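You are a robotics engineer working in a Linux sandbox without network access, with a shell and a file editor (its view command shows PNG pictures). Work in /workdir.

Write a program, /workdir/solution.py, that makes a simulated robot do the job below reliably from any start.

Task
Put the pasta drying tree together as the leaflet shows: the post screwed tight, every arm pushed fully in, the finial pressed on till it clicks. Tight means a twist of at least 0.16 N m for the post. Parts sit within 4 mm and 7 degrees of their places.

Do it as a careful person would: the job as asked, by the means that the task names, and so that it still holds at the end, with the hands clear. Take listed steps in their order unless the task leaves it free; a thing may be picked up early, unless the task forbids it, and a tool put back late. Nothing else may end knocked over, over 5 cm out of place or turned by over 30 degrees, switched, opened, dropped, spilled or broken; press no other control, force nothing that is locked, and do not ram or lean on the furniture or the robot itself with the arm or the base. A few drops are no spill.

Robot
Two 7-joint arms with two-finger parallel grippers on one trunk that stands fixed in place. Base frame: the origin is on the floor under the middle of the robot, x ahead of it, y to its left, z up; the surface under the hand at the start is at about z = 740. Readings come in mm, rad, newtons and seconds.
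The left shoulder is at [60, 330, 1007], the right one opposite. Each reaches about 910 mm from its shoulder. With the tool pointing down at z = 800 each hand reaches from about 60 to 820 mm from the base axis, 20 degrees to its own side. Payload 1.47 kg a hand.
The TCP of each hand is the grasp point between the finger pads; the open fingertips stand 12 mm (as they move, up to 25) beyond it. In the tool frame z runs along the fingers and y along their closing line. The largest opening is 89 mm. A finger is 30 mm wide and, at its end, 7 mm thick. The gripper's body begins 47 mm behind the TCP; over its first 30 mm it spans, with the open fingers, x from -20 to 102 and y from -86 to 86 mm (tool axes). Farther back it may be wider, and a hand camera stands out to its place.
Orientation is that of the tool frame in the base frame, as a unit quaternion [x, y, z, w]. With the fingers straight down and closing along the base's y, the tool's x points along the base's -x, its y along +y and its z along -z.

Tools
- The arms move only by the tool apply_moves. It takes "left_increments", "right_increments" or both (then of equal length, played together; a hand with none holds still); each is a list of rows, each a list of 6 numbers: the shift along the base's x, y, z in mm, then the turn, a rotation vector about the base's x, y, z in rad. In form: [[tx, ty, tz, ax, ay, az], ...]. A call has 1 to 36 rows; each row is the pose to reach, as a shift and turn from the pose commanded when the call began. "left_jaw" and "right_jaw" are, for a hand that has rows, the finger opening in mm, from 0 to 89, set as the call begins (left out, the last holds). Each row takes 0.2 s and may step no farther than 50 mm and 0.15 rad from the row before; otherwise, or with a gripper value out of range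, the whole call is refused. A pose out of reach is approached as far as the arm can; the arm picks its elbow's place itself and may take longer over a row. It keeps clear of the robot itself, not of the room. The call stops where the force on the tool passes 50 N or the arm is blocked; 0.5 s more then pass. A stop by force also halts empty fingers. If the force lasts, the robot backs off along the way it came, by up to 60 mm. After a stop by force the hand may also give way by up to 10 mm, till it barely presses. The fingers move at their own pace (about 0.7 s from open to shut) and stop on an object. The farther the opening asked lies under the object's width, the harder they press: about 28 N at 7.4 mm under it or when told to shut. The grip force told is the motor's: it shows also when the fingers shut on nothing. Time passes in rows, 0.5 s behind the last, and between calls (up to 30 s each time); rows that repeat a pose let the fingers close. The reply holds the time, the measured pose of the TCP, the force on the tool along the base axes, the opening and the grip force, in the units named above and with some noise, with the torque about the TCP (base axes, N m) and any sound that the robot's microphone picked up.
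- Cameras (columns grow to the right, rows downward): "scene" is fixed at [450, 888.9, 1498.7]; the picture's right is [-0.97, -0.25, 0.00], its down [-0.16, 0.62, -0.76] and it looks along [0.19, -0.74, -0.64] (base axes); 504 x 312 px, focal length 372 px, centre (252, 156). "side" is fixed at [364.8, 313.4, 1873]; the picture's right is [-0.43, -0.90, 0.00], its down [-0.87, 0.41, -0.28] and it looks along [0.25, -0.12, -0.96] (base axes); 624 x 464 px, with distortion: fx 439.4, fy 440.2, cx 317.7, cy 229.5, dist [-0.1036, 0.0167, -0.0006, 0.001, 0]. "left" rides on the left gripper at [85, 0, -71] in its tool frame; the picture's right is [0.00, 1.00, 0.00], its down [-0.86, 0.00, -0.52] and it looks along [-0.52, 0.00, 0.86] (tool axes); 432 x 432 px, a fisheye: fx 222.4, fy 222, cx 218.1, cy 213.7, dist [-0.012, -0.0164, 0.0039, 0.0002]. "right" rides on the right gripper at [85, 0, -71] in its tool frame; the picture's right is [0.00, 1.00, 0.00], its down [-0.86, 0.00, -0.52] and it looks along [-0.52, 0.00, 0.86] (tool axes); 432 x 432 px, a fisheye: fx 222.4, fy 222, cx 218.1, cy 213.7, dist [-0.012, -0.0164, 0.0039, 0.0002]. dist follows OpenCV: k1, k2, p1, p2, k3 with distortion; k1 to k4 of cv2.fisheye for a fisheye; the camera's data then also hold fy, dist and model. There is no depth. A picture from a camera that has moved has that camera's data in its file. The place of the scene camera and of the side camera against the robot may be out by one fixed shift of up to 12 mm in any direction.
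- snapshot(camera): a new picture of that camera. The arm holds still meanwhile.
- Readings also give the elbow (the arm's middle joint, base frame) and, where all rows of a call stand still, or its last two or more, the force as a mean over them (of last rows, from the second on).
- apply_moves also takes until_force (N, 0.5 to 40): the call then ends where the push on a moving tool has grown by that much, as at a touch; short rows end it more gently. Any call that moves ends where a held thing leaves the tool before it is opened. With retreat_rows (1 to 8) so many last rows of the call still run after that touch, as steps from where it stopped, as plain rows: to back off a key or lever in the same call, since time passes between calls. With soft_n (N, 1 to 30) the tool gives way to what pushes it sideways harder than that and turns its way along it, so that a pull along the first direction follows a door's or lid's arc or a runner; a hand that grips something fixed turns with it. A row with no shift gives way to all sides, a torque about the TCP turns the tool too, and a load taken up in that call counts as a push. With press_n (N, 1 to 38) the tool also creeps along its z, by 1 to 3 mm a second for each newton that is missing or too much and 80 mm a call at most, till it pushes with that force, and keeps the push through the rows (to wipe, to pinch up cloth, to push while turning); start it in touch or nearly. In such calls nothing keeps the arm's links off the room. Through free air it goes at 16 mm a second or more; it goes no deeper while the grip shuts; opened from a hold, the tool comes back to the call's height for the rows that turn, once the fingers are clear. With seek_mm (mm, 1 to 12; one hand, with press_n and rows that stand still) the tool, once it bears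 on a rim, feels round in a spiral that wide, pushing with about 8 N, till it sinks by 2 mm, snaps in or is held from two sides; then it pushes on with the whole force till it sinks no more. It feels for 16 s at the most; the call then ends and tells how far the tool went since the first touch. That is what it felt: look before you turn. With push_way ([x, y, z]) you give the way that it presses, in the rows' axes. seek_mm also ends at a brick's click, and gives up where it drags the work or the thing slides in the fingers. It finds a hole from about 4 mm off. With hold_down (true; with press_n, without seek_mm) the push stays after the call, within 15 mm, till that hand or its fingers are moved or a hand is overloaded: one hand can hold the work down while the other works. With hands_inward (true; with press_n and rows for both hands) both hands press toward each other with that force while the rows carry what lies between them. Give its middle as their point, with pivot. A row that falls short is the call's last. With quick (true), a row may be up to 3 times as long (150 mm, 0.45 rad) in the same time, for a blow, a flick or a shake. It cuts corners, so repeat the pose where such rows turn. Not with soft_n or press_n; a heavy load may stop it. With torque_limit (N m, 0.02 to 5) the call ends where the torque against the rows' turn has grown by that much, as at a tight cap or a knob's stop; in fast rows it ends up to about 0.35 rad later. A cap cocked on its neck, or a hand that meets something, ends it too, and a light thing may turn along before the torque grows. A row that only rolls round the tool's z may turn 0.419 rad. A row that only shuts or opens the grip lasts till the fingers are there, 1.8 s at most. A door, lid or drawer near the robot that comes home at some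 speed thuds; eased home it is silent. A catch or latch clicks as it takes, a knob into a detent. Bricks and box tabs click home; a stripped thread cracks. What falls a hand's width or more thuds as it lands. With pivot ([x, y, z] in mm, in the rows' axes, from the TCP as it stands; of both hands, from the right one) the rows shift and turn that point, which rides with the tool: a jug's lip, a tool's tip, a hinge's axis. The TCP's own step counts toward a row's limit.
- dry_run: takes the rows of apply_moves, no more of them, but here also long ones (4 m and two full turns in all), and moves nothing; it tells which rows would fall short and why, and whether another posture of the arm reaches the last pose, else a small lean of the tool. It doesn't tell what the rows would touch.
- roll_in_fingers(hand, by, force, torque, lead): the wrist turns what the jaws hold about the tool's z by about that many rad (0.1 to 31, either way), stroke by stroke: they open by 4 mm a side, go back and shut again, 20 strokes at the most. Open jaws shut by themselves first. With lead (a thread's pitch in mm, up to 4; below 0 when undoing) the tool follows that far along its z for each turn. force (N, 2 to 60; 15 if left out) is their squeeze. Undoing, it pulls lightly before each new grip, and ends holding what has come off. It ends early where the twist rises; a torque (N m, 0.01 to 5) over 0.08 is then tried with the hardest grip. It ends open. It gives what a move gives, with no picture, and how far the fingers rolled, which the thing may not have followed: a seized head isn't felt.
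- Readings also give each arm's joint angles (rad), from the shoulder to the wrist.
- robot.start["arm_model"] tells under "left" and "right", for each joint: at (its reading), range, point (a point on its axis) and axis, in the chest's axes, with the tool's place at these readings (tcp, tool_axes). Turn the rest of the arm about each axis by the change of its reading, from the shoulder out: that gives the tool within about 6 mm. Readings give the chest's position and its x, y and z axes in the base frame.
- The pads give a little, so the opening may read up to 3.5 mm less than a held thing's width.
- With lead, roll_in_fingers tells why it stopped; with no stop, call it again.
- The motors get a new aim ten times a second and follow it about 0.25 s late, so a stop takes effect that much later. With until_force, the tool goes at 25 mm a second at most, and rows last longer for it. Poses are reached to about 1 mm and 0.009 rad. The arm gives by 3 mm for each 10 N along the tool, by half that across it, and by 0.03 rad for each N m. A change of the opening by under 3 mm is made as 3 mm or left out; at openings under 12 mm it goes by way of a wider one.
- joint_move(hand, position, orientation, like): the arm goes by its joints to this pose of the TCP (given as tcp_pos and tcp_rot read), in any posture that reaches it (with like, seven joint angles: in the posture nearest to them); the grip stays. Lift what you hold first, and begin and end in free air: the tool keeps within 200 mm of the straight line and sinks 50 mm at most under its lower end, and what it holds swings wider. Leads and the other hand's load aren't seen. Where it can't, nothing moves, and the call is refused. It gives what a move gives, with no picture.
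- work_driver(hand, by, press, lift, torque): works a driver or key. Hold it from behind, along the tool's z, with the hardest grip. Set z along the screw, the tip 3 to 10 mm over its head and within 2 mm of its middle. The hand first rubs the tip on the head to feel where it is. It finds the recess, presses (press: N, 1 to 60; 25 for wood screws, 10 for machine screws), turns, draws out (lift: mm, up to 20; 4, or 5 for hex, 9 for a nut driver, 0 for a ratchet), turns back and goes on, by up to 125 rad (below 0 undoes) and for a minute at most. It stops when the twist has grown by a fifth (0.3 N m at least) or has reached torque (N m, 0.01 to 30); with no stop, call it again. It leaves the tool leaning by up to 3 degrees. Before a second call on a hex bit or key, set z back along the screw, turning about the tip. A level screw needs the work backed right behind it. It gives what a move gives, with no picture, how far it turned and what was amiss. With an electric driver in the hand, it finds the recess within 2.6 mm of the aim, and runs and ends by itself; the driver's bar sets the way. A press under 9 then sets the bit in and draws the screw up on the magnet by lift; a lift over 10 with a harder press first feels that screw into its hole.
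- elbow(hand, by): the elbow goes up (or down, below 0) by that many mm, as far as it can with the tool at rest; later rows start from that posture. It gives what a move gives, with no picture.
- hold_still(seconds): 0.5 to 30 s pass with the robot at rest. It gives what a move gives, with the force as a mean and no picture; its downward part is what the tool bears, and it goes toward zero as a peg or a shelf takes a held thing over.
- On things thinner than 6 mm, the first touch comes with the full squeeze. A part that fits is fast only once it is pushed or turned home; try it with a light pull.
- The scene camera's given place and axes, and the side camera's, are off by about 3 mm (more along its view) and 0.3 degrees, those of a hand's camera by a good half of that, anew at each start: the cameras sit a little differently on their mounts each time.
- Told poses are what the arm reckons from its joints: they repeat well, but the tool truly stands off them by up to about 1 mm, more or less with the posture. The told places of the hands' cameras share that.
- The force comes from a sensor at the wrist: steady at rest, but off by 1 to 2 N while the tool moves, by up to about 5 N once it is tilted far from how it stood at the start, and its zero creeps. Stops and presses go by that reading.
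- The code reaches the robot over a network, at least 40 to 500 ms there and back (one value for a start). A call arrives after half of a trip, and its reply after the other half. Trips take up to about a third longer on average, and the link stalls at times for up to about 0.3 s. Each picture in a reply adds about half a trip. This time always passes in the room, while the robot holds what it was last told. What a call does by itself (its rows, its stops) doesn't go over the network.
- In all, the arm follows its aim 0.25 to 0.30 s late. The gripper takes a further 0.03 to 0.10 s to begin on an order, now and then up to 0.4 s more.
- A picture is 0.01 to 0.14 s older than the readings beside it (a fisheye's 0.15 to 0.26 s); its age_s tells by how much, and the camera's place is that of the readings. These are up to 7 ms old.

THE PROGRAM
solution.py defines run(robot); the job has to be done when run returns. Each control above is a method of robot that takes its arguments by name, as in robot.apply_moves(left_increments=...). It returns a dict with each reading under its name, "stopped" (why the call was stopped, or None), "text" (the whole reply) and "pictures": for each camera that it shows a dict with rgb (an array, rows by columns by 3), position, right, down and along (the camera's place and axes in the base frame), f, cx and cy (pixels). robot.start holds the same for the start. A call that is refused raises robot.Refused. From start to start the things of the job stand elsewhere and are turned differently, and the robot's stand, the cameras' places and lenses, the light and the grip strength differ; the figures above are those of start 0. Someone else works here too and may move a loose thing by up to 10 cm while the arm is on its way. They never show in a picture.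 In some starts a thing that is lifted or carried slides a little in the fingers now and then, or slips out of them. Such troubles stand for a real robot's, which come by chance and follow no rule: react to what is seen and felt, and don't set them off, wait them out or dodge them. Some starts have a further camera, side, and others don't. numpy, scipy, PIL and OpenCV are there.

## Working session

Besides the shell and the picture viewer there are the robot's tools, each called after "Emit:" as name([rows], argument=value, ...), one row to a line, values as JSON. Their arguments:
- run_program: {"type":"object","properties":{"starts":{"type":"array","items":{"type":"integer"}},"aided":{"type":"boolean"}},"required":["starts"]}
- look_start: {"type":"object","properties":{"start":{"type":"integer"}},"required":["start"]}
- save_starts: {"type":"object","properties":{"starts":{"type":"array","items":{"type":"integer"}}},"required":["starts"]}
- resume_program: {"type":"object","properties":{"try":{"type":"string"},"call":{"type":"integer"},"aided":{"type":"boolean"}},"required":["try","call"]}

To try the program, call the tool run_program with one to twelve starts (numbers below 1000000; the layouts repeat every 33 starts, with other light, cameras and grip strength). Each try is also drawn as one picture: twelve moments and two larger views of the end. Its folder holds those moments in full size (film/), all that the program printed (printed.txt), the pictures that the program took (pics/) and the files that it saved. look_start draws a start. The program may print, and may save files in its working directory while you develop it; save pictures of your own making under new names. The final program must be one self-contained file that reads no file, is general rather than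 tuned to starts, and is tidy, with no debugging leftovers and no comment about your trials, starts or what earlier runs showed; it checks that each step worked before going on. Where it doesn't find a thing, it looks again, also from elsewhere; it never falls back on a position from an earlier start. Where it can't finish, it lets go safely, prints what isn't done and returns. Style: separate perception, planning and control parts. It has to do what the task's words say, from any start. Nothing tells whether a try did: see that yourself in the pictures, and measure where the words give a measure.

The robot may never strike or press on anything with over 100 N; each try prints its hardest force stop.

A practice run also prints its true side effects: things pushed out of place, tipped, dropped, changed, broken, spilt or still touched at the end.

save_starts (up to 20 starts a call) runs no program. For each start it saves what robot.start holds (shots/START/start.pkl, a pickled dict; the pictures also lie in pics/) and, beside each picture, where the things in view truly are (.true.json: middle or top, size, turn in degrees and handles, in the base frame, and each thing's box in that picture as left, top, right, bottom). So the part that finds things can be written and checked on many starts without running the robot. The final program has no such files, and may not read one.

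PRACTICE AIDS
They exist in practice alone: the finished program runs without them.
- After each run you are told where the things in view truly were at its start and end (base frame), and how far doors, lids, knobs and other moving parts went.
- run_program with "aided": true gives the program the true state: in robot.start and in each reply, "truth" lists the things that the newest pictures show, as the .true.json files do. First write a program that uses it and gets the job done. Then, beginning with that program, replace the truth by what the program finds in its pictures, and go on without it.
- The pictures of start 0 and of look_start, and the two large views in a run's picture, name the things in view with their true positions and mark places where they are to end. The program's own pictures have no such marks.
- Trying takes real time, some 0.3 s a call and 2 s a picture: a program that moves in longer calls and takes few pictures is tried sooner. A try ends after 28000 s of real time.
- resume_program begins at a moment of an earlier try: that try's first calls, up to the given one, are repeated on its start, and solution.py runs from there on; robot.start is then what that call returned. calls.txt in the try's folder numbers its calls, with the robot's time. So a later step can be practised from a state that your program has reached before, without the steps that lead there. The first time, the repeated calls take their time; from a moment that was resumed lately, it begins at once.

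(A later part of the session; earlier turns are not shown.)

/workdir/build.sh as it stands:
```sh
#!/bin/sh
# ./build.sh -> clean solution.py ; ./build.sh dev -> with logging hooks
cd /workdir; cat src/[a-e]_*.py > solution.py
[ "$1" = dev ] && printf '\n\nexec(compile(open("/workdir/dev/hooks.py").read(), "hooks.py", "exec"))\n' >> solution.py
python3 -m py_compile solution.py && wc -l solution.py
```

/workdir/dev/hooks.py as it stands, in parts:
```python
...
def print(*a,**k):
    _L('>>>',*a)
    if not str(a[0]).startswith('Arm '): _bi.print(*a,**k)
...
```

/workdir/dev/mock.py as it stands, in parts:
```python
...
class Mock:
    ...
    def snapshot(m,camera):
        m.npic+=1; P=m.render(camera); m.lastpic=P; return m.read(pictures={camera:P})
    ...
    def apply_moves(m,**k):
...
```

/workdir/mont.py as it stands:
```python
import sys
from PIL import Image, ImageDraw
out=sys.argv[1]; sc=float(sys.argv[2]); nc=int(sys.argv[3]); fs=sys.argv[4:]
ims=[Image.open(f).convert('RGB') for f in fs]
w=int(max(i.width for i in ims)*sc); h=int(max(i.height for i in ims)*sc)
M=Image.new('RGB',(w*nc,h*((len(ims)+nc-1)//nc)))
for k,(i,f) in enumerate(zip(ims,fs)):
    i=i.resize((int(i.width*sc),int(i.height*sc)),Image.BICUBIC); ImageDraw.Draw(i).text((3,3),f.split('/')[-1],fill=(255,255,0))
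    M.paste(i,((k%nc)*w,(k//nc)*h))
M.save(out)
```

View /workdir/v/m.png

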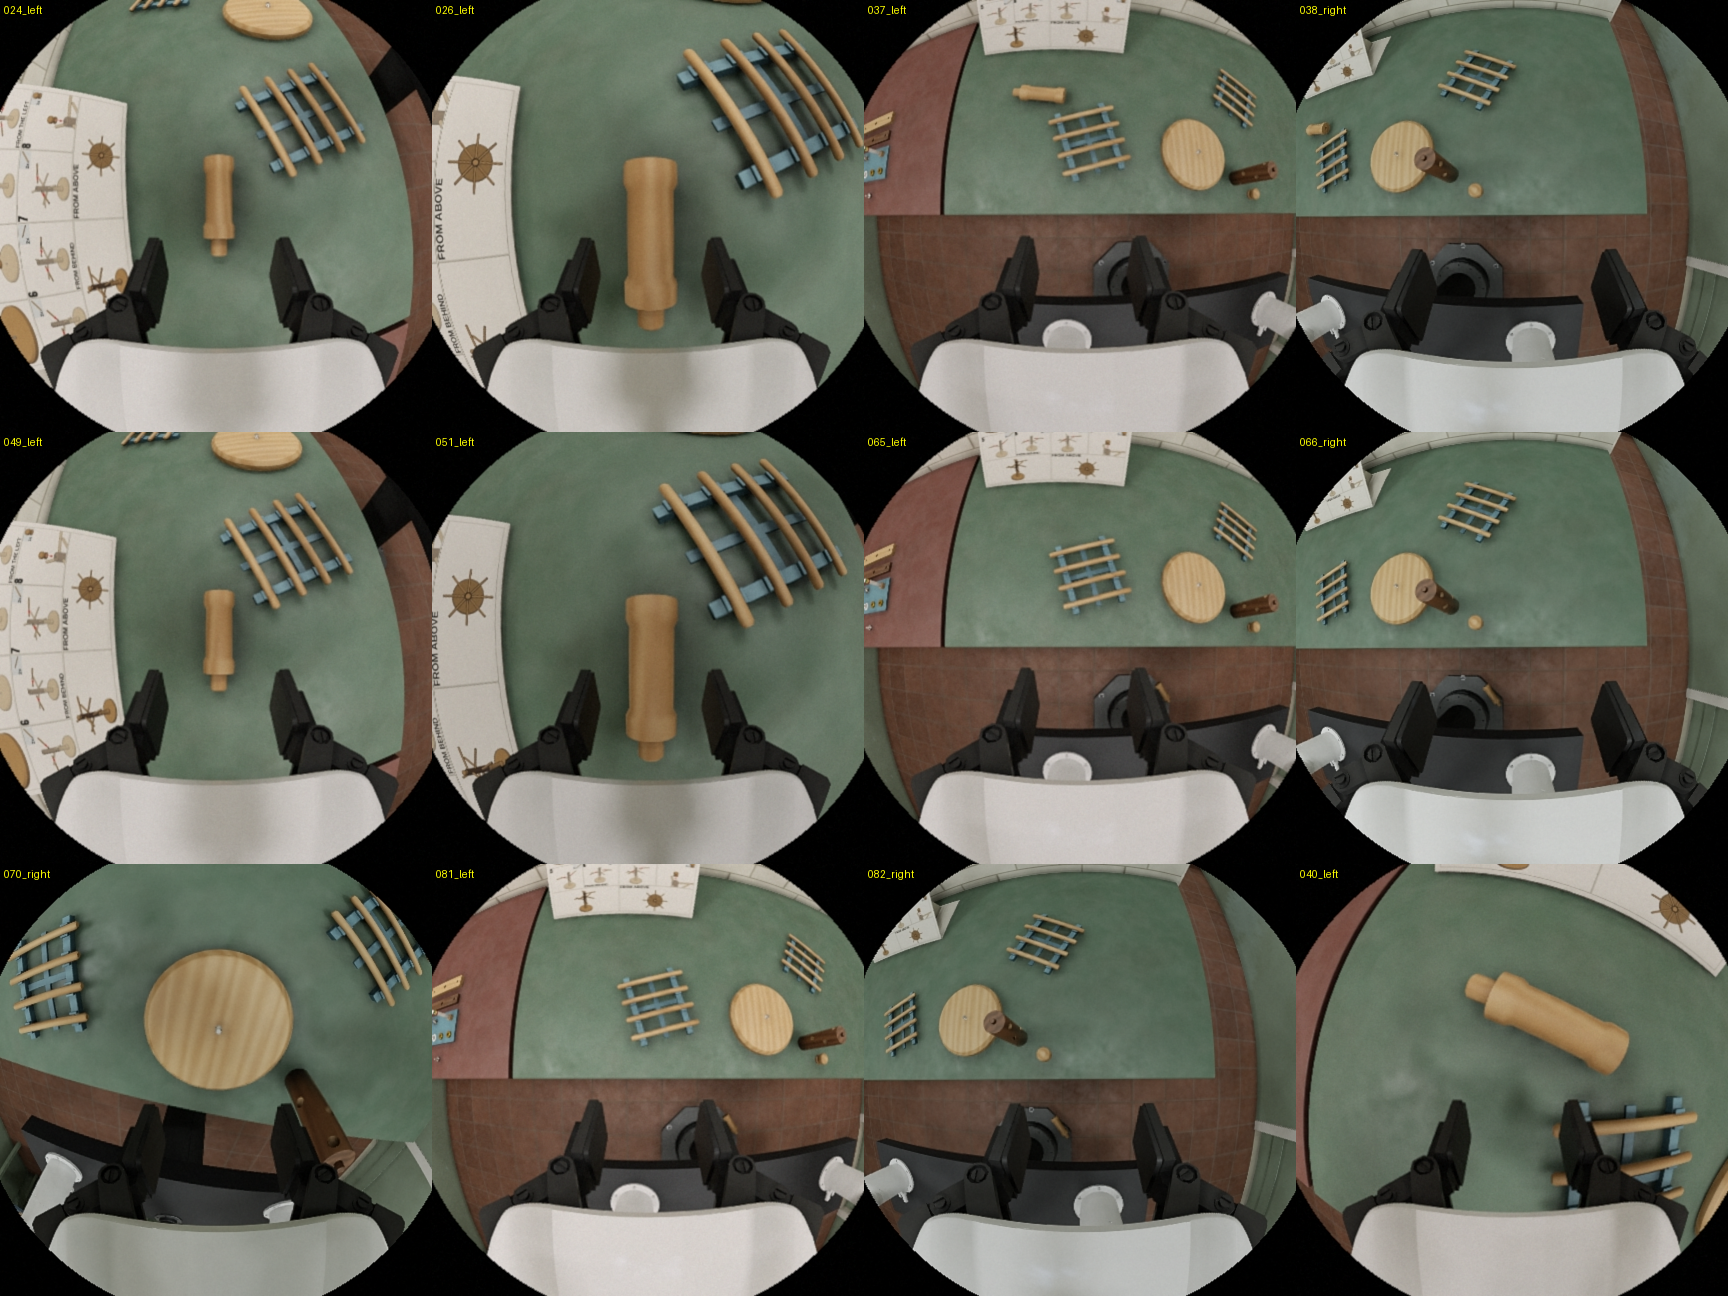

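```bash
cd /workdir/runs/028_start58; grep -n snapshot calls.txt | sed -n 44,100p | awk '{printf "%s(%ss) ", $1,$2}'; echo; ls pics/*.png | sed -n 48,110p | xargs -n1 basename | tr '\n' ' '; cat /workdir/dev/hooks.py
```

```text
324:324(538.5s) 332:332(550.9s) 338:338(562.3s) 341:341(565.0s) 349:349(576.4s) 357:357(588.8s) 364:364(600.0s) 368:368(604.6s) 374:374(610.4s) 384:384(627.7s) 385:385(627.8s) 388:388(635.6s) 391:391(638.8s) 397:397(644.8s) 407:407(660.9s) 408:408(661.1s) 413:413(670.9s) 416:416(674.1s) 422:422(683.7s) 432:432(700.1s) 433:433(700.2s) 438:438(710.4s) 441:441(713.6s) 447:447(723.2s) 457:457(739.4s) 458:458(739.6s) 461:461(747.0s) 464:464(750.2s) 468:468(754.0s) 478:478(769.8s) 479:479(770.0s) 482:482(777.5s) 485:485(780.8s) 489:489(784.3s) 499:499(800.9s) 500:500(801.1s) 503:503(808.6s) 506:506(811.8s) 510:510(815.4s) 520:520(831.5s) 521:521(831.7s) 524:524(839.1s) 527:527(842.3s) 531:531(846.1s) 541:541(862.5s) 542:542(862.6s) 545:545(870.0s) 548:548(873.3s) 552:552(877.1s) 562:562(893.6s) 563:563(893.7s) 566:566(900.9s) 569:569(904.1s) 573:573(907.9s) 585:585(925.1s) 587:587(926.3s) 592:592(934.5s) 
369_right.png 377_left.png 383_left.png 386_left.png 395_right.png 403_left.png 411_left.png 415_right.png 421_left.png 431_left.png 432_right.png 436_right.png 439_right.png 445_left.png 455_left.png 456_right.png 462_left.png 465_left.png 471_right.png 481_left.png 482_right.png 488_right.png 491_right.png 497_left.png 507_left.png 508_right.png 512_right.png 515_right.png 519_left.png 529_left.png 530_right.png 533_right.png 536_right.png 541_left.png 551_left.png 552_right.png 555_right.png 558_right.png 562_left.png 573_left.png 574_right.png 577_right.png 580_right.png 584_left.png 594_left.png 595_right.png 599_right.png 602_right.png 606_left.png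 616_left.png 617_right.png 620_right.png 623_right.png 627_left.png 640_left.png 642_left.png 647_right.png 656_right.png 659_right.png 673_left.png 675_left.png 680_left.png 683_left.png # dev hooks: log, record, replay.  /workdir/dev/resume.json = {"try":..., "call":...} replays that try's replies first
import pickle as _pk, json as _js, os as _os, time as _tm, traceback as _tb, functools as _ft
np.set_printoptions(precision=1, suppress=True, linewidth=220)
_T={}; _N=[0]; _clock=[0]
import builtins as _bi
_LOG=[None]
def _L(*a):
    if _LOG[0] is None: _LOG[0]=open(_T.get('logfile','log.txt'),'w')
    _bi.print(f'[{_N[0]} {_clock[0]:.0f}]',*a,flush=True,file=_LOG[0])
def print(*a,**k):
    _L('>>>',*a)
    if not str(a[0]).startswith('Arm '): _bi.print(*a,**k)
class _Rec:
    def __init__(s,robot,replay=None,upto=None):
        s.r=robot; s.old=[]; s.f=open('rec.pkl','wb') if robot else None
        s.Refused=robot.Refused if robot else type('Refused',(Exception,),{})
        if replay:
            with open(f'/workdir/runs/{replay}/rec.pkl','rb') as f:
                try:
                    while True: s.old.append(_pk.load(f))
                except EOFError: pass
            s.start=s.old.pop(0)
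            if upto is not None: s.old=[o for o in s.old if o[3]<=upto]
        else: s.start=robot.start
        if s.f: _pk.dump(s.start,s.f)
        s.note(s.start)
    def note(s,r):
        _clock[0]=r.get('clock',_clock[0])
        if r.get('truth'): _T['all']=r['truth']
    def __getattr__(s,name):
        def call(**k):
            if s.old:
                n0,k0,r,_N[0]=s.old.pop(0)
                if n0!=name: raise SystemExit(f'replay diverged at {_N[0]}: {n0} vs {name}')
            elif s.r is None: raise SystemExit('replay ended')
            else:
                try: r=getattr(s.r,name)(**k); _N[0]+=1
                except s.Refused as e: r=str(e)
            if s.f: _pk.dump((name,k,r,_N[0]),s.f); s.f.flush()
            if isinstance(r,str): _L('REFUSED',name,r,{a:np.array(b) for a,b in k.items() if 'incr' not in a}); raise s.Refused(r)
            s.note(r)
            h=k.get('hand') or k.get('camera') or ('left' if 'left_increments' in k else 'right')
            if name=='snapshot': _L('  snap',h); _T['pic']=r['pictures'][h]
            else: _L(' ',h[0].upper(),'J' if name=='joint_move' else len(k[h+'_increments']),np.array(r[h+'_tcp_pos']),'F',np.array(r[h+'_contact_force']),'Tz',r[h+'_ft_torque'][2],'w',r[h+'_gripper_width'],*[f'{a[:6]}={b}' for a,b in k.items() if a in('until_force','press_n','seek_mm','torque_limit')],'STOP '+r['stopped'][:70] if r['stopped'] else '','HEARD '+str(r['heard']) if r.get('heard') else '',
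                *(['Jerr',np.abs(np.array(r[h+'_joint angles'])-k['like']).max().round(2)] if name=='joint_move' else []))
            return r
        return call
_NAME={'base':'round tree base','post':'post','head':'drilled head','finial':'ball finial','arm':'dowel arm'}
def _err(shape,pose):
    c=pose.point(19 if shape is BASE else shape.length/2); C=[np.array(t['centre']) for t in _T.get('all',[]) if t['name']==_NAME[shape.name]]
    return '' if not C else 'ERR '+str(min((c-x for x in C),key=length))
def _wrap(owner,name,after):
    f=owner[name] if isinstance(owner,dict) else getattr(owner,name)
    def g(*a,**k):
        r=f(*a,**k); after(r,*a,**k); return r
    owner.__setitem__(name,g) if isinstance(owner,dict) else setattr(owner,name,staticmethod(g) if isinstance(owner.__dict__[name],staticmethod) else g)
_quiet=[0]
def _fp(r,views,shape,pose,ways,pivot=None,span=None):
    if _T.get('show'): _T['show'](_N[0],views,shape,pose,r)
    if not _quiet[0]: _L('    fit',shape.name,'share %.2f'%r[1],'moved',r[0].foot-pose.foot,'turn %.1f'%np.degrees(length(r[0].axis-pose.axis)),'at',r[0].foot,_err(shape,r[0]))
_wrap(globals(),'fit_part',_fp)
_find=find_parts
def find_parts(views,shape,spots,height,lying,count=1):
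    _quiet[0]+=1; r=_find(views,shape,spots,height,lying,count); _quiet[0]-=1
    _L('    find',shape.name,round(height),*[f'| {s:.2f} {p.point(shape.length/2)[:2]} {_err(shape,p)}' for s,p in r]); return r
_wrap(globals(),'fit_hole',lambda r,v,p,k,h:_L('    hole',k,'turn %.1f rise %.1f share %.2f'%(np.degrees(r[0]-h),r[1],r[2])))
_wrap(globals(),'find_hole_pattern',lambda r,*a:_L('    pattern %.0f margin %.2f'%(np.degrees(r[0]),r[1]),[t['yaw']+180 for t in _T.get('all',[]) if 'head' in t['name']]))
_wrap(globals(),'find_mount_error',lambda r,*a:_L('    mount',r[0],'%.2f'%r[1]))
_wrap(globals(),'find_table_edges',lambda r,*a:_L('    edges',np.array(r)))
_wrap(globals(),'find_leaflet',lambda r,*a:_L('    leaflet',r))
_wrap(globals(),'find_arm_pattern',lambda r,v,w:_L('    armpattern %.0f was %.0f'%(np.degrees(r[0]),np.degrees(w.hole_heading)%360),r[1]))
_wrap(globals(),'plan_site',lambda r,w,s:_L('site',w.base.pose.foot,'->',r[0],[p.shape.name for p in r[1]],r[2]))
_wrap(Eyes,'protrusion',lambda r,s,v,a:_L('    protrusion',a.hole,r and round(r,1)))
_wrap(Eyes,'triangulate',lambda r,s,v,p:_L('    triangulated',p.shape.name,p.middle,p.pose.axis*100,_err(p.shape,p.pose)))
_wrap(Job,'touch_top',lambda r,*a:_L('    proud',r))
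_wrap(Job,'push_in',lambda r,h,*a:_L('    short %.1f'%r,h.part.shape.name))
def _before(owner,name,say):
    f=getattr(owner,name)
    def g(*a,**k): _L(*say(*a,**k)); return f(*a,**k)
    setattr(owner,name,g)
_before(Job,'close_on',lambda s,g,drag=None:('GRASP',g.hand.side,g.part.shape.name,g.part.middle,'tilt',g.hold.tilt,'drop',g.hold.drop,'sense',g.hold.sense,'cost %.1f'%g.cost))
for _n in('take_stock','stand_post','screw_post','fit_head','fit_arm','push_arm','fit_finial','press_finial','look_over','inspect','finish','tighten','shift'): _before(Job,_n,lambda s,*a,_n=_n,**k:('==',_n))
if _os.path.exists('/workdir/dev/stress.json') and not _T.get('replay'):
    _SP=_js.load(open('/workdir/dev/stress.json')); _SC=Counter(); _SK={}
    _take=Job.take
    def _take2(s,g):
        n=g.part.shape.name; _SC[n]+=1; _SK.clear()
        if _SC[n] in _SP.get(n,{}).get('pin',[]): _SK['pin']=s.world
        if _SC[n] in _SP.get(n,{}).get('carries',[]):
            _SK['left']=int(np.random.default_rng(int(abs(g.part.middle[0])*10)).integers(*_SP[n]['calls']))
        return _take(s,g)
    Job.take=_take2
    _hcall=Hand.call
    def _hcall2(s,control,**k):
        r=_hcall(s,control,**k)
        if s.part and control!='snapshot' and 'pin' in _SK and _SK['pin'].base.pose is not None:
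            f=s.held_pose.foot; d=length((f-_SK['pin'].base.pose.foot)[:2]); sh=s.part.shape
            if (d<12 if sh is DOWEL else d<1.5 and f[2]<{POST:BASE_TOP,HEAD:SHOULDER,FINIAL:HEAD_TOP}[sh]+60): _SK['left']=1
        if s.part and control!='snapshot' and 'left' in _SK:
            _SK['left']-=1
            if _SK['left']<=0:
                _SK.clear(); _L('!!! test drop',s.part.shape.name); _bi.print('(test drop)')
                for jaw in (min(s.width+22,89),0): _hcall(s,'apply_moves',**{s.side+'_increments':[[0.]*6]*2,s.side+'_jaw':float(jaw)})
        return r
    Hand.call=_hcall2
_run=run
def run(robot):
    cfg=_js.load(open('/workdir/dev/resume.json')) if 'arm_model' not in robot.start else {}
    _run(_Rec(robot,cfg.get('try'),cfg.get('call')))
```

View /workdir/runs/028_start58/film.png

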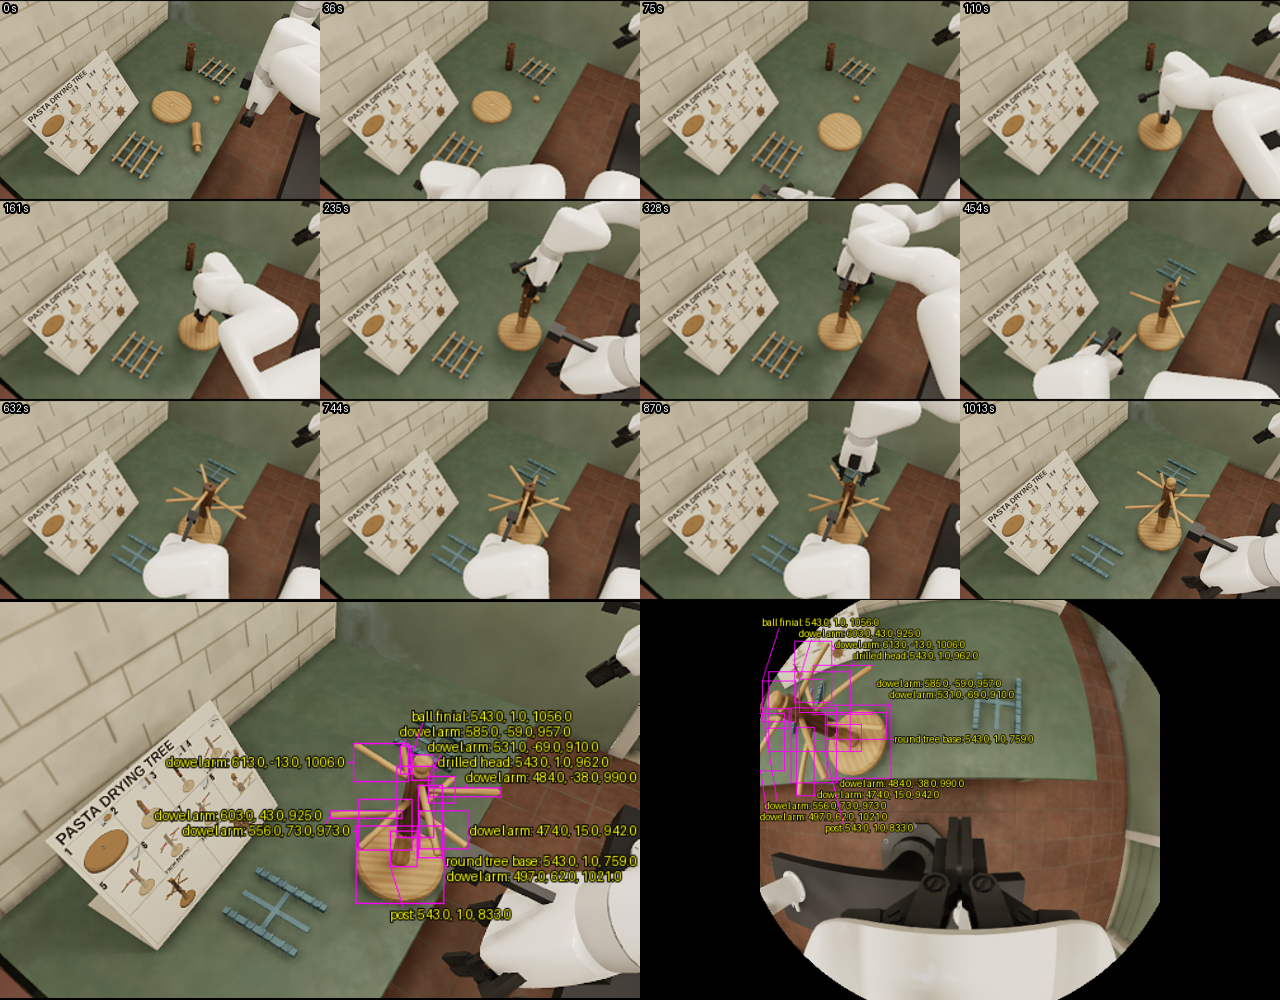

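```bash
cd /workdir; d=runs/028_start58/pics; python3 mont.py v/m.png 1 4 $d/411_left.png $d/415_right.png $d/421_left.png $d/445_left.png $d/471_right.png $d/497_left.png $d/519_left.png $d/606_left.png $d/627_left.png $d/640_left.png $d/642_left.png $d/683_left.png; sed -n 360,400p runs/028_start58/calls.txt | tr '\n' ';'
```

```text
360 595.9 s apply_moves;361 596.9 s apply_moves;362 598.1 s apply_moves;363 599.9 s apply_moves;364 600.0 s snapshot;365 601.4 s apply_moves;366 603.5 s joint_move;367 604.5 s apply_moves;368 604.6 s snapshot;369 605.7 s apply_moves;370 606.7 s apply_moves;371 608.5 s apply_moves;372 609.5 s apply_moves;373 610.3 s apply_moves;374 610.4 s snapshot;375 612.5 s apply_moves;376 614.6 s apply_moves;377 616.3 s apply_moves;378 617.8 s apply_moves;379 618.9 s apply_moves;380 619.9 s apply_moves;381 621.1 s apply_moves;382 624.5 s joint_move;383 627.6 s joint_move;384 627.7 s snapshot;385 627.8 s snapshot;386 632.5 s joint_move;387 635.5 s joint_move;388 635.6 s snapshot;389 636.7 s apply_moves;390 638.7 s apply_moves;391 638.8 s snapshot;392 639.9 s apply_moves;393 640.9 s apply_moves;394 642.7 s apply_moves;395 643.9 s apply_moves;396 644.7 s apply_moves;397 644.8 s snapshot;398 646.1 s apply_moves;399 648.4 s apply_moves;400 650.0 s apply_moves;
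```

View /workdir/v/m.png

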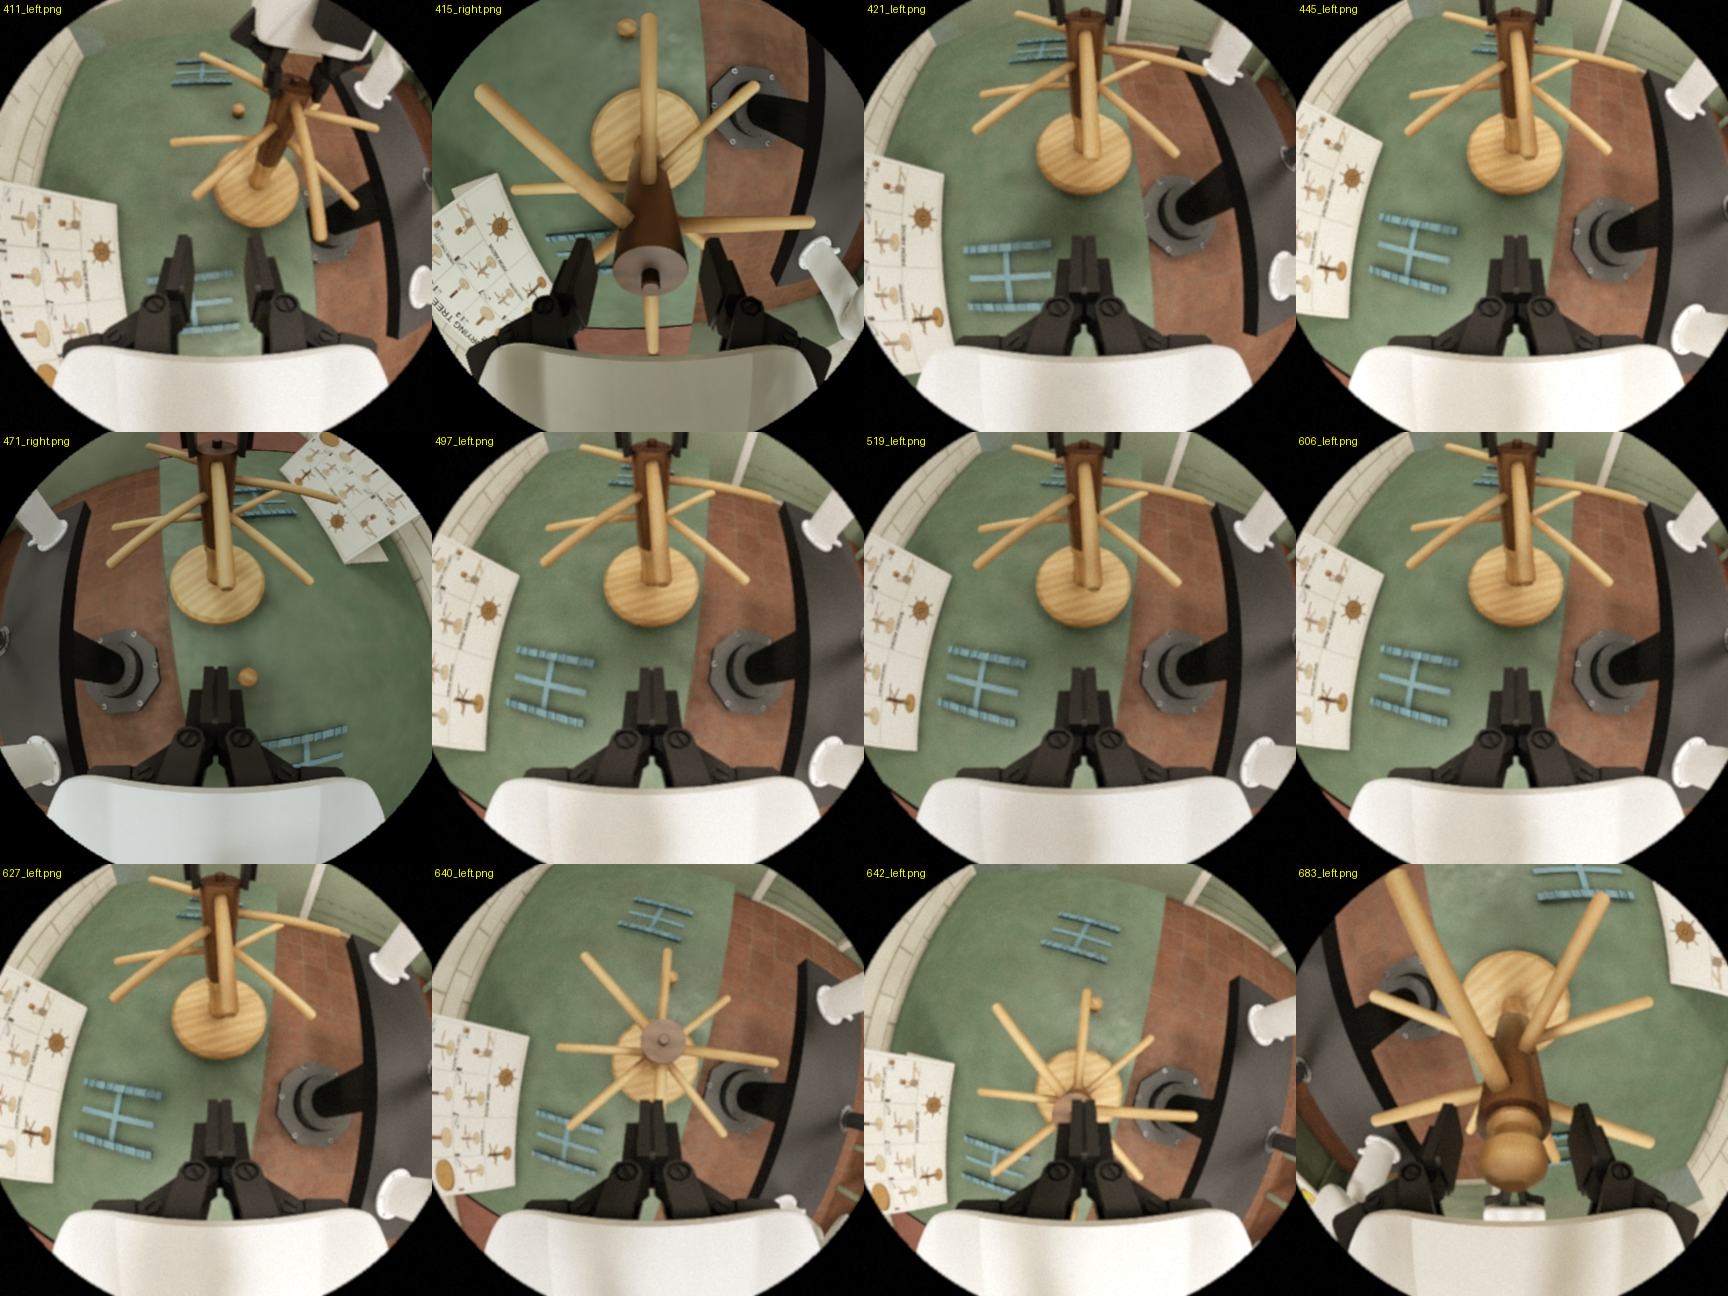

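```bash
cd /workdir; cp solution.py /tmp/clean_028.py; cat > solution.py <<'E'
import numpy as np
from scipy.spatial.transform import Rotation as R
np.set_printoptions(precision=1,suppress=True,linewidth=200)
def run(robot):
    def truth():
        r=robot.snapshot(camera="left"); T=r['truth']
        h=[np.array(t['centre']) for t in T if 'head' in t['name']]
        print('  head',h,'base',[t['centre'] for t in T if 'base' in t['name']])
        if h:
            print('  arms',sorted((round(t['centre'][2],1),round(float(np.linalg.norm((np.array(t['centre'])-h[0])[:2])),1)) for t in T if t['name']=='dowel arm'))
    def show(tag,r):
        p=np.array(r['left_tcp_pos']); print(tag,'along %.1f'%((p-p0)@way),p,'F',np.array(r['left_contact_force']),'RF',np.array(r['right_contact_force']),np.array(r['right_tcp_pos']),r['stopped'],r.get('heard'))
    r=robot.hold_still(seconds=0.5)
    p0=np.array(r['left_tcp_pos']); z=R.from_quat(r['left_tcp_rot']).as_matrix()[:,2]; way=z*(1,1,0); way/=np.linalg.norm(way)
    print(way*100); show('start',r); truth()
    r=robot.apply_moves(left_increments=[list(way*1.0*i)+[0,0,0] for i in range(1,37)],until_force=5); show('feel',r); truth()
    for f in (7,10,13,16,20):
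        r=robot.apply_moves(left_increments=[[0]*6]*8,press_n=f,push_way=list(way)); show(f'press {f}',r); truth()
    r=robot.apply_moves(left_increments=[list(-way*10*i)+[0,0,0] for i in range(1,5)]); show('back',r); truth()
E
```

```text
(no output)
```

Emit:
resume_program(try="028_start58", call=375, aided=true)

```text
start 58: the program ran to its end; ended at 633 s after 16 calls; force stops 0; side effects: pt head is still touched; picture: runs/029_start58/film.png
truly, at the start (base frame, mm): round tree base middle [717.0, -46.0, 759.0], turned 176.0 degrees; drilled head middle [784.0, -333.0, 826.0], turned 136.0 degrees; dowel arm middle [633.0, 239.0, 760.0], turned -88.0 degrees; dowel arm middle [577.0, -382.0, 760.0], turned -96.0 degrees; dowel arm middle [677.0, 241.0, 760.0], turned -88.0 degrees; dowel arm middle [621.0, -386.0, 760.0], turned -96.0 degrees; dowel arm middle [721.0, 243.0, 760.0], turned -88.0 degrees; dowel arm middle [665.0, -390.0, 760.0], turned -96.0 degrees; dowel arm middle [765.0, 245.0, 760.0], turned -88.0 degrees; dowel arm middle [709.0, -395.0, 760.0], turned -96.0 degrees; post middle [535.0, 44.0, 761.0], turned 135.0 degrees; ball finial middle [559.0, -199.0, 758.0], turned 19.0 degrees
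truly, at the end (base frame, mm): round tree base middle [541.0, -5.0, 759.0], turned -146.0 degrees; drilled head middle [542.0, -1.0, 963.0], turned 38.0 degrees; dowel arm middle [586.0, -57.0, 1008.0], turned 127.0 degrees; dowel arm middle [614.0, -12.0, 926.0], turned -7.0 degrees; dowel arm middle [472.0, 10.0, 991.0], turned -8.0 degrees; dowel arm middle [484.0, -49.0, 913.0], turned -141.0 degrees; dowel arm middle [599.0, 43.0, 972.0], turned -143.0 degrees; dowel arm middle [498.0, 55.0, 940.0], turned 127.0 degrees; dowel arm middle [550.0, 79.0, 1018.0], turned -95.0 degrees; dowel arm middle [533.0, -74.0, 962.0], turned -97.0 degrees; post middle [541.0, -5.0, 833.0], turned 112.0 degrees; ball finial middle [559.0, -199.0, 758.0], turned 19.0 degrees; dowel rest middle [700.0, 242.0, 750.0], turned -88.0 degrees; leaflet middle [947.0, 233.0, 873.0], turned -87.0 degrees
 None None
  head [array([543.,   2., 962.])] base [[543.0, 1.0, 759.0]]
  arms [(909.0, 73.2), (925.0, 72.4), (942.0, 71.2), (958.0, 72.4), (974.0, 72.0), (990.0, 70.6), (1006.0, 72.0), (1020.0, 82.2)]
feel along 20.2 [ 555.3  188.1 1026.8] F [ 0.1 -1.1  0.8] RF [-0.8  0.6  0.3] [ 542.9   -0.2 1055.1] stopped in row 25 (left hand): the force on the tool changed by as much as was asked; the commanded pose now lies on the row's line, as far along as the tool got None
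  head [array([543.,   2., 962.])] base [[543.0, 1.0, 759.0]]
  arms [(910.0, 73.2), (926.0, 72.4), (942.0, 71.2), (958.0, 72.4), (974.0, 72.0), (990.0, 70.6), (1006.0, 72.0), (1019.0, 81.2)]
press 7 along 25.5 [ 556.2  182.7 1030.3] F [0.4 5.4 8.3] RF [-1.   1.6 -0.2] [ 542.8    0.  1055.2] None None
  head [array([543.,   1., 962.])] base [[543.0, 1.0, 759.0]]
  arms [(910.0, 72.6), (926.0, 72.4), (941.0, 72.0), (958.0, 71.4), (973.0, 72.0), (990.0, 70.7), (1006.0, 70.6), (1019.0, 83.3)]
press 10 along 26.6 [ 557.3  181.5 1031.2] F [ 0.3 10.1  9.9] RF [-0.8 -0.7 -0.2] [ 542.9   -0.7 1055.2] None None
  head [array([543.,   1., 962.])] base [[543.0, 1.0, 759.0]]
  arms [(910.0, 72.6), (926.0, 72.6), (941.0, 72.0), (958.0, 72.6), (973.0, 72.0), (990.0, 70.7), (1006.0, 70.6), (1019.0, 82.3)]
press 13 along 27.9 [ 558.   180.2 1032.4] F [ 1.6 10.6  9.8] RF [-1.2 -2.   0. ] [ 542.7   -0.5 1055.2] None None
  head [array([543.,   1., 962.])] base [[543.0, 1.0, 759.0]]
  arms [(910.0, 72.6), (926.0, 72.6), (941.0, 72.0), (958.0, 72.6), (973.0, 72.0), (990.0, 70.7), (1006.0, 70.6), (1019.0, 81.4)]
press 16 along 32.8 [ 558.7  175.2 1032. ] F [ 1.6 13.1 10.2] RF [-2.1 -2.7  0.4] [ 543.    -1.6 1055.5] None None
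  head [array([542.,  -2., 963.])] base [[542.0, -3.0, 759.0]]
  arms [(912.0, 73.2), (926.0, 72.6), (941.0, 71.4), (960.0, 72.6), (972.0, 72.0), (991.0, 70.9), (1007.0, 70.4), (1018.0, 81.5)]
press 20 along 35.8 [ 559.1  172.2 1034.1] F [ 2.1 18.8 12.8] RF [-2.2 -5.5  1.5] [ 543.2   -3.3 1055.9] None None
  head [array([543.,  -3., 963.])] base [[542.0, -4.0, 759.0]]
  arms [(912.0, 74.0), (926.0, 71.7), (942.0, 72.0), (960.0, 72.6), (973.0, 72.0), (991.0, 70.9), (1008.0, 70.6), (1019.0, 80.5)]
back along 14.0 [ 555.   194.3 1024.4] F [ 0.  -2.2 -1.4] RF [-1.5  0.1  0.9] [ 543.    -0.3 1055.7] None None
  head [array([542.,  -1., 963.])] base [[541.0, -5.0, 759.0]]
  arms [(913.0, 75.3), (926.0, 72.8), (940.0, 71.2), (962.0, 73.6), (972.0, 72.0), (991.0, 70.9), (1008.0, 71.2), (1018.0, 80.4)]
```

```bash
cd /workdir; ./build.sh dev; cd dev; cat slips.py; python3 slips.py 2>&1 | tail -40
```

```text
2485 solution.py
import re,glob,sys
for f in sorted(glob.glob('/workdir/runs/0[12][0-9]_start*/log.txt')+glob.glob('/workdir/runs/0[3-9][0-9]_start*/log.txt')):
    if f.split('/')[-2]<(sys.argv[1] if len(sys.argv)>1 else '018'): continue
    L=open(f).read().split('\n')
    for i,l in enumerate(L):
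        m=re.search(r'the (\w+) slipped',l)
        if m and '>>>' in l:
            pos=re.search(r'\] +([LR] \w+) (\[.*?\])',L[i-1])
            nxt=[x for x in L[i:i+200] if 'triangulated '+m[1] in x or 'GRASP' in x]
            print(f.split('/')[-2],l.split(']')[0]+']',m[1],pos and pos[1],pos and pos[2],'->',re.sub(r'^\[.*?\] *','',nxt[0])[:75] if nxt else None)
020_start0 [248 460] arm R 4 [ 656.2 -325.9  843.5] -> triangulated arm [ 647.7 -304.8  757.4] [-28.8  94.5 -15.5] ERR [ 0.7  0.2 
020_start15 [27 52] post L 9 [662.6 184.2 884.2] -> triangulated post [677.4 239.8 761. ] [99.9 -4.1  0. ] ERR [-0.6 -0.2  0. ]
020_start15 [62 121] post L 9 [558.1 209.8 895.3] -> triangulated post [608.8 210.5 761. ] [-97.4  22.5   0. ] ERR [-0.2 -0.5  0
020_start15 [262 477] arm R J [ 744.4 -369.5  843.3] -> triangulated arm [ 727.5 -366.   758.8] [ 2.7 98.5 17. ] ERR [ 0.5 -0.  -1.
020_start29 [26 52] post L 9 [799.4  11.  903.5] -> None
020_start3 [29 59] post L 8 [666.5 318.  884.3] -> triangulated post [672.4 334.5 761. ] [-30.6 -95.2   0. ] ERR [ 1.4 -1.5  0
020_start3 [308 594] arm L 7 [457.4 251.7 976.9] -> triangulated arm [435.8 244.5 753.3] [-25.5  96.1  10.6] ERR [-1.2 -1.5 -0.
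023_start1 [129 245] arm L 4 [633.7 302.6 843.9] -> triangulated arm [628.2 292.6 759.1] [60.8 77.9 15.6] ERR [ 1.2 -0.4 -0.9]
023_start29 [26 50] post L 9 [787.7  19.4 932.8] -> triangulated post [796.9  -0.3 761. ] [ 81.  -58.7   0. ] ERR [ 0.9 -2.3  0
023_start29 [373 648] arm L 7 [ 587.   187.6 1040.9] -> None
023_start8 [214 321] post L 7 [467.4 118.6 886. ] -> triangulated post [ 503.3 -129.4  761. ] [-27.7  96.1   0. ] ERR [-7.7 23.6
023_start8 [411 662] arm R J [ 562.  -187.4  952.8] -> triangulated arm [ 572.3 -250.7  746. ] [-25.1  96.8   0. ] ERR [-0.7 -0.7 
023_start8 [584 943] arm R J [ 587.6 -186.4 1006.1] -> triangulated arm [ 385.7 -207.5  746. ] [25.1 96.8  0. ] ERR [-1.3  0.5  0.
024_start13 [129 241] head R 2 [ 512.3  -37.3 1082. ] -> triangulated head [ 432.2 -167.5  761. ] [-43.4 -90.1   0. ] ERR [ -81.8 -1
024_start14 [27 58] post L 9 [712.4 129.2 945.7] -> triangulated post [772. 153. 761.] [  8.8 -99.6   0. ] ERR [-0.  0.  0.]
024_start14 [141 288] head R 2 [ 826.1 -183.   977.8] -> triangulated head [ 879.5 -289.8  761. ] [ 37.8 -92.6   0. ] ERR [ 1.5 -0.8
024_start14 [161 326] head R J [ 786.5 -364.3  863.2] -> triangulated head [ 820.3 -353.1  761. ] [-58.7 -80.9   0. ] ERR [ 1.3 -0.1
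024_start14 [314 598] arm R 2 [ 550.1 -146.   977.1] -> triangulated arm [ 569.2 -117.   767.7] [ 0.1 99.4 10.5] ERR [ 0.2  1.  -0.
024_start17 [164 357] head R 2 [ 465.8  -75.2 1085.4] -> None
024_start18 [102 203] head L 2 [ 465.3   93.8 1084.5] -> triangulated head [ 655.3 -285.2  761. ] [-38.9  92.1   0. ] ERR [ 185.3 -3
024_start20 [90 171] head R 2 [688.  -94.6 973.7] -> triangulated head [687.8 -97.1 822.6] [  0.   0. 100.] ERR [-1.2 -2.1 -3.4]
024_start20 [226 384] arm R 2 [ 568.2 -280.6  978.3] -> triangulated arm [ 560.2 -253.1  749.5] [75.1 65.8  5.5] ERR [ 0.2 -0.1 -0.
024_start20 [361 596] arm R 3 [ 573.9 -267.1  810.1] -> triangulated arm [ 579.4 -274.4  760. ] [-55.8  83.    0. ] ERR [ 0.4 -1.4 
024_start20 [423 691] finial R 2 [ 361.  -142.2  839.5] -> triangulated finial [ 362.4 -141.6  758. ] [  0.   0. 100.] ERR [ 0.4 -0.6 
024_start21 [16 34] head L 2 [539.6 399.9 967.7] -> triangulated head [541.3 397.1 822.3] [  0.   0. 100.] ERR [ 1.3 -0.9 -3.7]
024_start21 [238 470] arm L 2 [557.7 168.7 977.8] -> triangulated arm [559.5 154.1 756.7] [ 10.9  98.  -16.6] ERR [ 2.5  2.1 -2.
024_start21 [567 1027] finial L 2 [ 540.1   -3.9 1117.7] -> triangulated finial [ 441.8 -425.1  782. ] [98.6 16.9  0. ] ERR [604.8 -16.
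027_start13 [126 238] head R 2 [ 512.4  -40.  1082. ] -> GRASP left arm [582.8 213.3 760. ] tilt 45 drop 11 sense -1 cost 0.6
027_start13 [383 634] finial R 2 [ 512.5  -39.2 1114. ] -> None
027_start17 [122 255] head L 2 [ 461.8  -68.9 1085.6] -> GRASP right arm [ 539.7 -315.3  760. ] tilt 45 drop 11 sense 1 cost 0.6
027_start17 [393 754] finial R 2 [ 472.1  -79.2 1115.6] -> None
027_start22 [122 202] head R 2 [ 507.9   45.9 1086.1] -> GRASP left arm [523.1 463.6 760. ] tilt 45 drop 11 sense 1 cost 0.5
027_start22 [392 609] finial L 2 [ 509.3   49.2 1117.8] -> triangulated finial [669.8 290.7 756. ] [-73.9  67.3   0. ] ERR [-6.2 -1.3 
```

Emit:
run_program(starts=[56,58], aided=true)

```text
start 56: the program ran to its end; ended at 940 s after 568 calls; force stops 0; side effects: none; picture: runs/030_start56/film.png
truly, at the start (base frame, mm): round tree base middle [515.0, -39.0, 759.0], turned 88.0 degrees; drilled head middle [838.0, -200.0, 826.0], turned 131.0 degrees; dowel arm middle [477.0, 304.0, 760.0], turned -104.0 degrees; dowel arm middle [569.0, -405.0, 760.0], turned -69.0 degrees; dowel arm middle [520.0, 294.0, 760.0], turned -104.0 degrees; dowel arm middle [610.0, -389.0, 760.0], turned -69.0 degrees; dowel arm middle [562.0, 283.0, 760.0], turned -104.0 degrees; dowel arm middle [651.0, -374.0, 760.0], turned -69.0 degrees; dowel arm middle [605.0, 272.0, 760.0], turned -104.0 degrees; dowel arm middle [692.0, -358.0, 760.0], turned -69.0 degrees; post middle [726.0, -51.0, 761.0], turned -3.0 degrees; ball finial middle [465.0, -271.0, 758.0], turned 110.0 degrees; dowel rest middle [541.0, 288.0, 750.0], turned -104.0 degrees; dowel rest middle [631.0, -382.0, 750.0], turned -69.0 degrees
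truly, at the end (base frame, mm): round tree base middle [515.0, -40.0, 759.0], turned 70.0 degrees; drilled head middle [515.0, -40.0, 962.0], turned 67.0 degrees; dowel arm middle [545.0, 25.0, 974.0], turned -114.0 degrees; dowel arm middle [449.0, -66.0, 990.0], turned -159.0 degrees; dowel arm middle [583.0, -14.0, 926.0], turned -159.0 degrees; dowel arm middle [581.0, -68.0, 1006.0], turned -23.0 degrees; dowel arm middle [449.0, -10.0, 941.0], turned -24.0 degrees; dowel arm middle [486.0, -107.0, 909.0], turned 66.0 degrees; dowel arm middle [541.0, -107.0, 958.0], turned 111.0 degrees; dowel arm middle [490.0, 27.0, 1022.0], turned 110.0 degrees; post middle [515.0, -40.0, 833.0], turned -92.0 degrees; ball finial middle [515.0, -40.0, 1056.0], turned 139.0 degrees; dowel rest middle [542.0, 288.0, 750.0], turned -104.0 degrees
The post is tight, at 0.49 N m.
Setback: the arm does not go fully in.
Setback: the arm does not go fully in.
Setback: the arm does not go fully in.
Setback: the arm does not go fully in.
The finial has clicked.
The tree is put together.

start 58: the program ran to its end; ended at 829 s after 510 calls; force stops 0; side effects: none; picture: runs/030_start58/film.png
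truly, at the start (base frame, mm): round tree base middle [717.0, -46.0, 759.0], turned 176.0 degrees; drilled head middle [784.0, -333.0, 826.0], turned 136.0 degrees; dowel arm middle [633.0, 239.0, 760.0], turned -88.0 degrees; dowel arm middle [577.0, -382.0, 760.0], turned -96.0 degrees; dowel arm middle [677.0, 241.0, 760.0], turned -88.0 degrees; dowel arm middle [621.0, -386.0, 760.0], turned -96.0 degrees; dowel arm middle [721.0, 243.0, 760.0], turned -88.0 degrees; dowel arm middle [665.0, -390.0, 760.0], turned -96.0 degrees; dowel arm middle [765.0, 245.0, 760.0], turned -88.0 degrees; dowel arm middle [709.0, -395.0, 760.0], turned -96.0 degrees; post middle [535.0, 44.0, 761.0], turned 135.0 degrees; ball finial middle [559.0, -199.0, 758.0], turned 19.0 degrees
truly, at the end (base frame, mm): round tree base middle [541.0, 1.0, 759.0], turned -144.0 degrees; drilled head middle [541.0, 0.0, 962.0], turned 11.0 degrees; dowel arm middle [582.0, 62.0, 1021.0], turned -124.0 degrees; dowel arm middle [600.0, -40.0, 926.0], turned -34.0 degrees; dowel arm middle [482.0, 42.0, 990.0], turned -35.0 degrees; dowel arm middle [469.0, -14.0, 909.0], turned 11.0 degrees; dowel arm middle [611.0, 13.0, 974.0], turned -170.0 degrees; dowel arm middle [528.0, 70.0, 942.0], turned 101.0 degrees; dowel arm middle [556.0, -71.0, 1005.0], turned 103.0 degrees; dowel arm middle [501.0, -59.0, 958.0], turned -124.0 degrees; post middle [541.0, 1.0, 833.0], turned 91.0 degrees; ball finial middle [541.0, 0.0, 1056.0], turned 39.0 degrees
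The post is tight, at 0.34 N m.
Setback: the arm slipped out of the fingers.
Setback: the arm slipped out of the fingers.
Setback: the right hand did not get hold of the head.
The finial has clicked.
The tree is put together.
```

```bash
cd /workdir/runs; grep -n -E "short|protrusion|== push|>>>|press_n|hole [0-9]" 030_start56/log.txt | sed -n 1,110p | cut -c1-150
```

```text
73:[37 71]     short 0.8 post
130:[90 175] >>> The post is tight, at 0.49 N m.
168:[116 218]     short -0.2 head
214:[151 280]     hole 0 turn -0.1 rise -3.9 share 1.00
217:[153 286]     short 4.9 arm
225:[159 293]     protrusion 0 3.7
226:[159 293] >>> Arm 1 is in its hole.
227:[159 293] == push_arm
240:[169 303]     protrusion 0 -2.2
245:[173 311] >>> Setback: the arm does not go fully in.
254:[179 319] == push_arm
273:[193 345]     protrusion 0 -0.3
303:[216 380]     hole 1 turn -2.0 rise -1.1 share 1.00
306:[218 386]     short 2.5 arm
312:[222 390]     protrusion 1 1.2
313:[222 390] >>> Arm 2 is in its hole.
339:[241 420]     hole 2 turn -0.0 rise -0.8 share 0.96
342:[243 426]     short 3.5 arm
350:[249 434]     protrusion 2 1.1
351:[249 434] >>> Arm 3 is in its hole.
377:[268 462]     hole 3 turn 0.4 rise -0.2 share 1.00
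380:[270 468]     short 2.0 arm
386:[274 472]     protrusion 3 0.3
387:[274 472] >>> Arm 4 is in its hole.
413:[293 501]     hole 4 turn 0.4 rise 0.7 share 0.87
416:[295 508]     short 1.2 arm
422:[299 512]     protrusion 4 -0.4
423:[299 512] >>> Arm 5 is in its hole.
460:[327 560]     hole 5 turn 0.4 rise -2.5 share 1.00
463:[329 566]     short 3.2 arm
470:[334 573]     protrusion 5 2.8
471:[334 573] >>> Arm 6 is in its hole.
472:[334 573] == push_arm
485:[344 582]     protrusion 5 -0.1
491:[349 591] >>> Setback: the arm does not go fully in.
500:[355 601] == push_arm
519:[369 625]     protrusion 5 -0.2
559:[400 677]     hole 6 turn -0.4 rise -3.0 share 1.00
562:[402 683]     short 3.5 arm
569:[407 690]     protrusion 6 2.7
570:[407 690] >>> Arm 7 is in its hole.
571:[407 690] == push_arm
582:[415 698]     protrusion 6 0.1
588:[420 707] >>> Setback: the arm does not go fully in.
597:[426 716] == push_arm
616:[440 740]     protrusion 6 -0.1
656:[471 792]     hole 7 turn 0.0 rise -3.7 share 1.00
659:[473 798]     short 4.5 arm
666:[478 805]     protrusion 7 2.5
667:[478 805] >>> Arm 8 is in its hole.
668:[478 805] == push_arm
681:[488 815]     protrusion 7 0.7
687:[493 824] >>> Setback: the arm does not go fully in.
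696:[499 833] == push_arm
715:[513 857]     protrusion 7 -0.2
731:[524 874]     protrusion 3 -0.9
733:[524 874]     protrusion 2 -0.0
735:[524 874]     protrusion 4 0.2
737:[524 874]     protrusion 1 0.7
739:[524 874]     protrusion 6 -1.0
741:[524 874]     protrusion 0 -1.0
743:[524 874]     protrusion 7 0.0
745:[524 874]     protrusion 5 -3.0
774:[542 901]     short 8.6 finial
778:[545 906]     short 8.3 finial
782:[548 911]     short 9.2 finial
786:[551 916]     short 8.9 finial
790:[554 922]     short 1.6 finial
794:[557 927] >>> The finial has clicked.
809:[567 937]     protrusion 3 0.7
811:[567 937]     protrusion 2 0.2
813:[567 937]     protrusion 4 -1.7
815:[567 937]     protrusion 1 -0.6
817:[567 937]     protrusion 6 -0.4
819:[567 937]     protrusion 0 0.8
821:[567 937]     protrusion 7 -2.1
823:[567 937]     protrusion 5 -2.5
826:[568 940] >>> The tree is put together.
```

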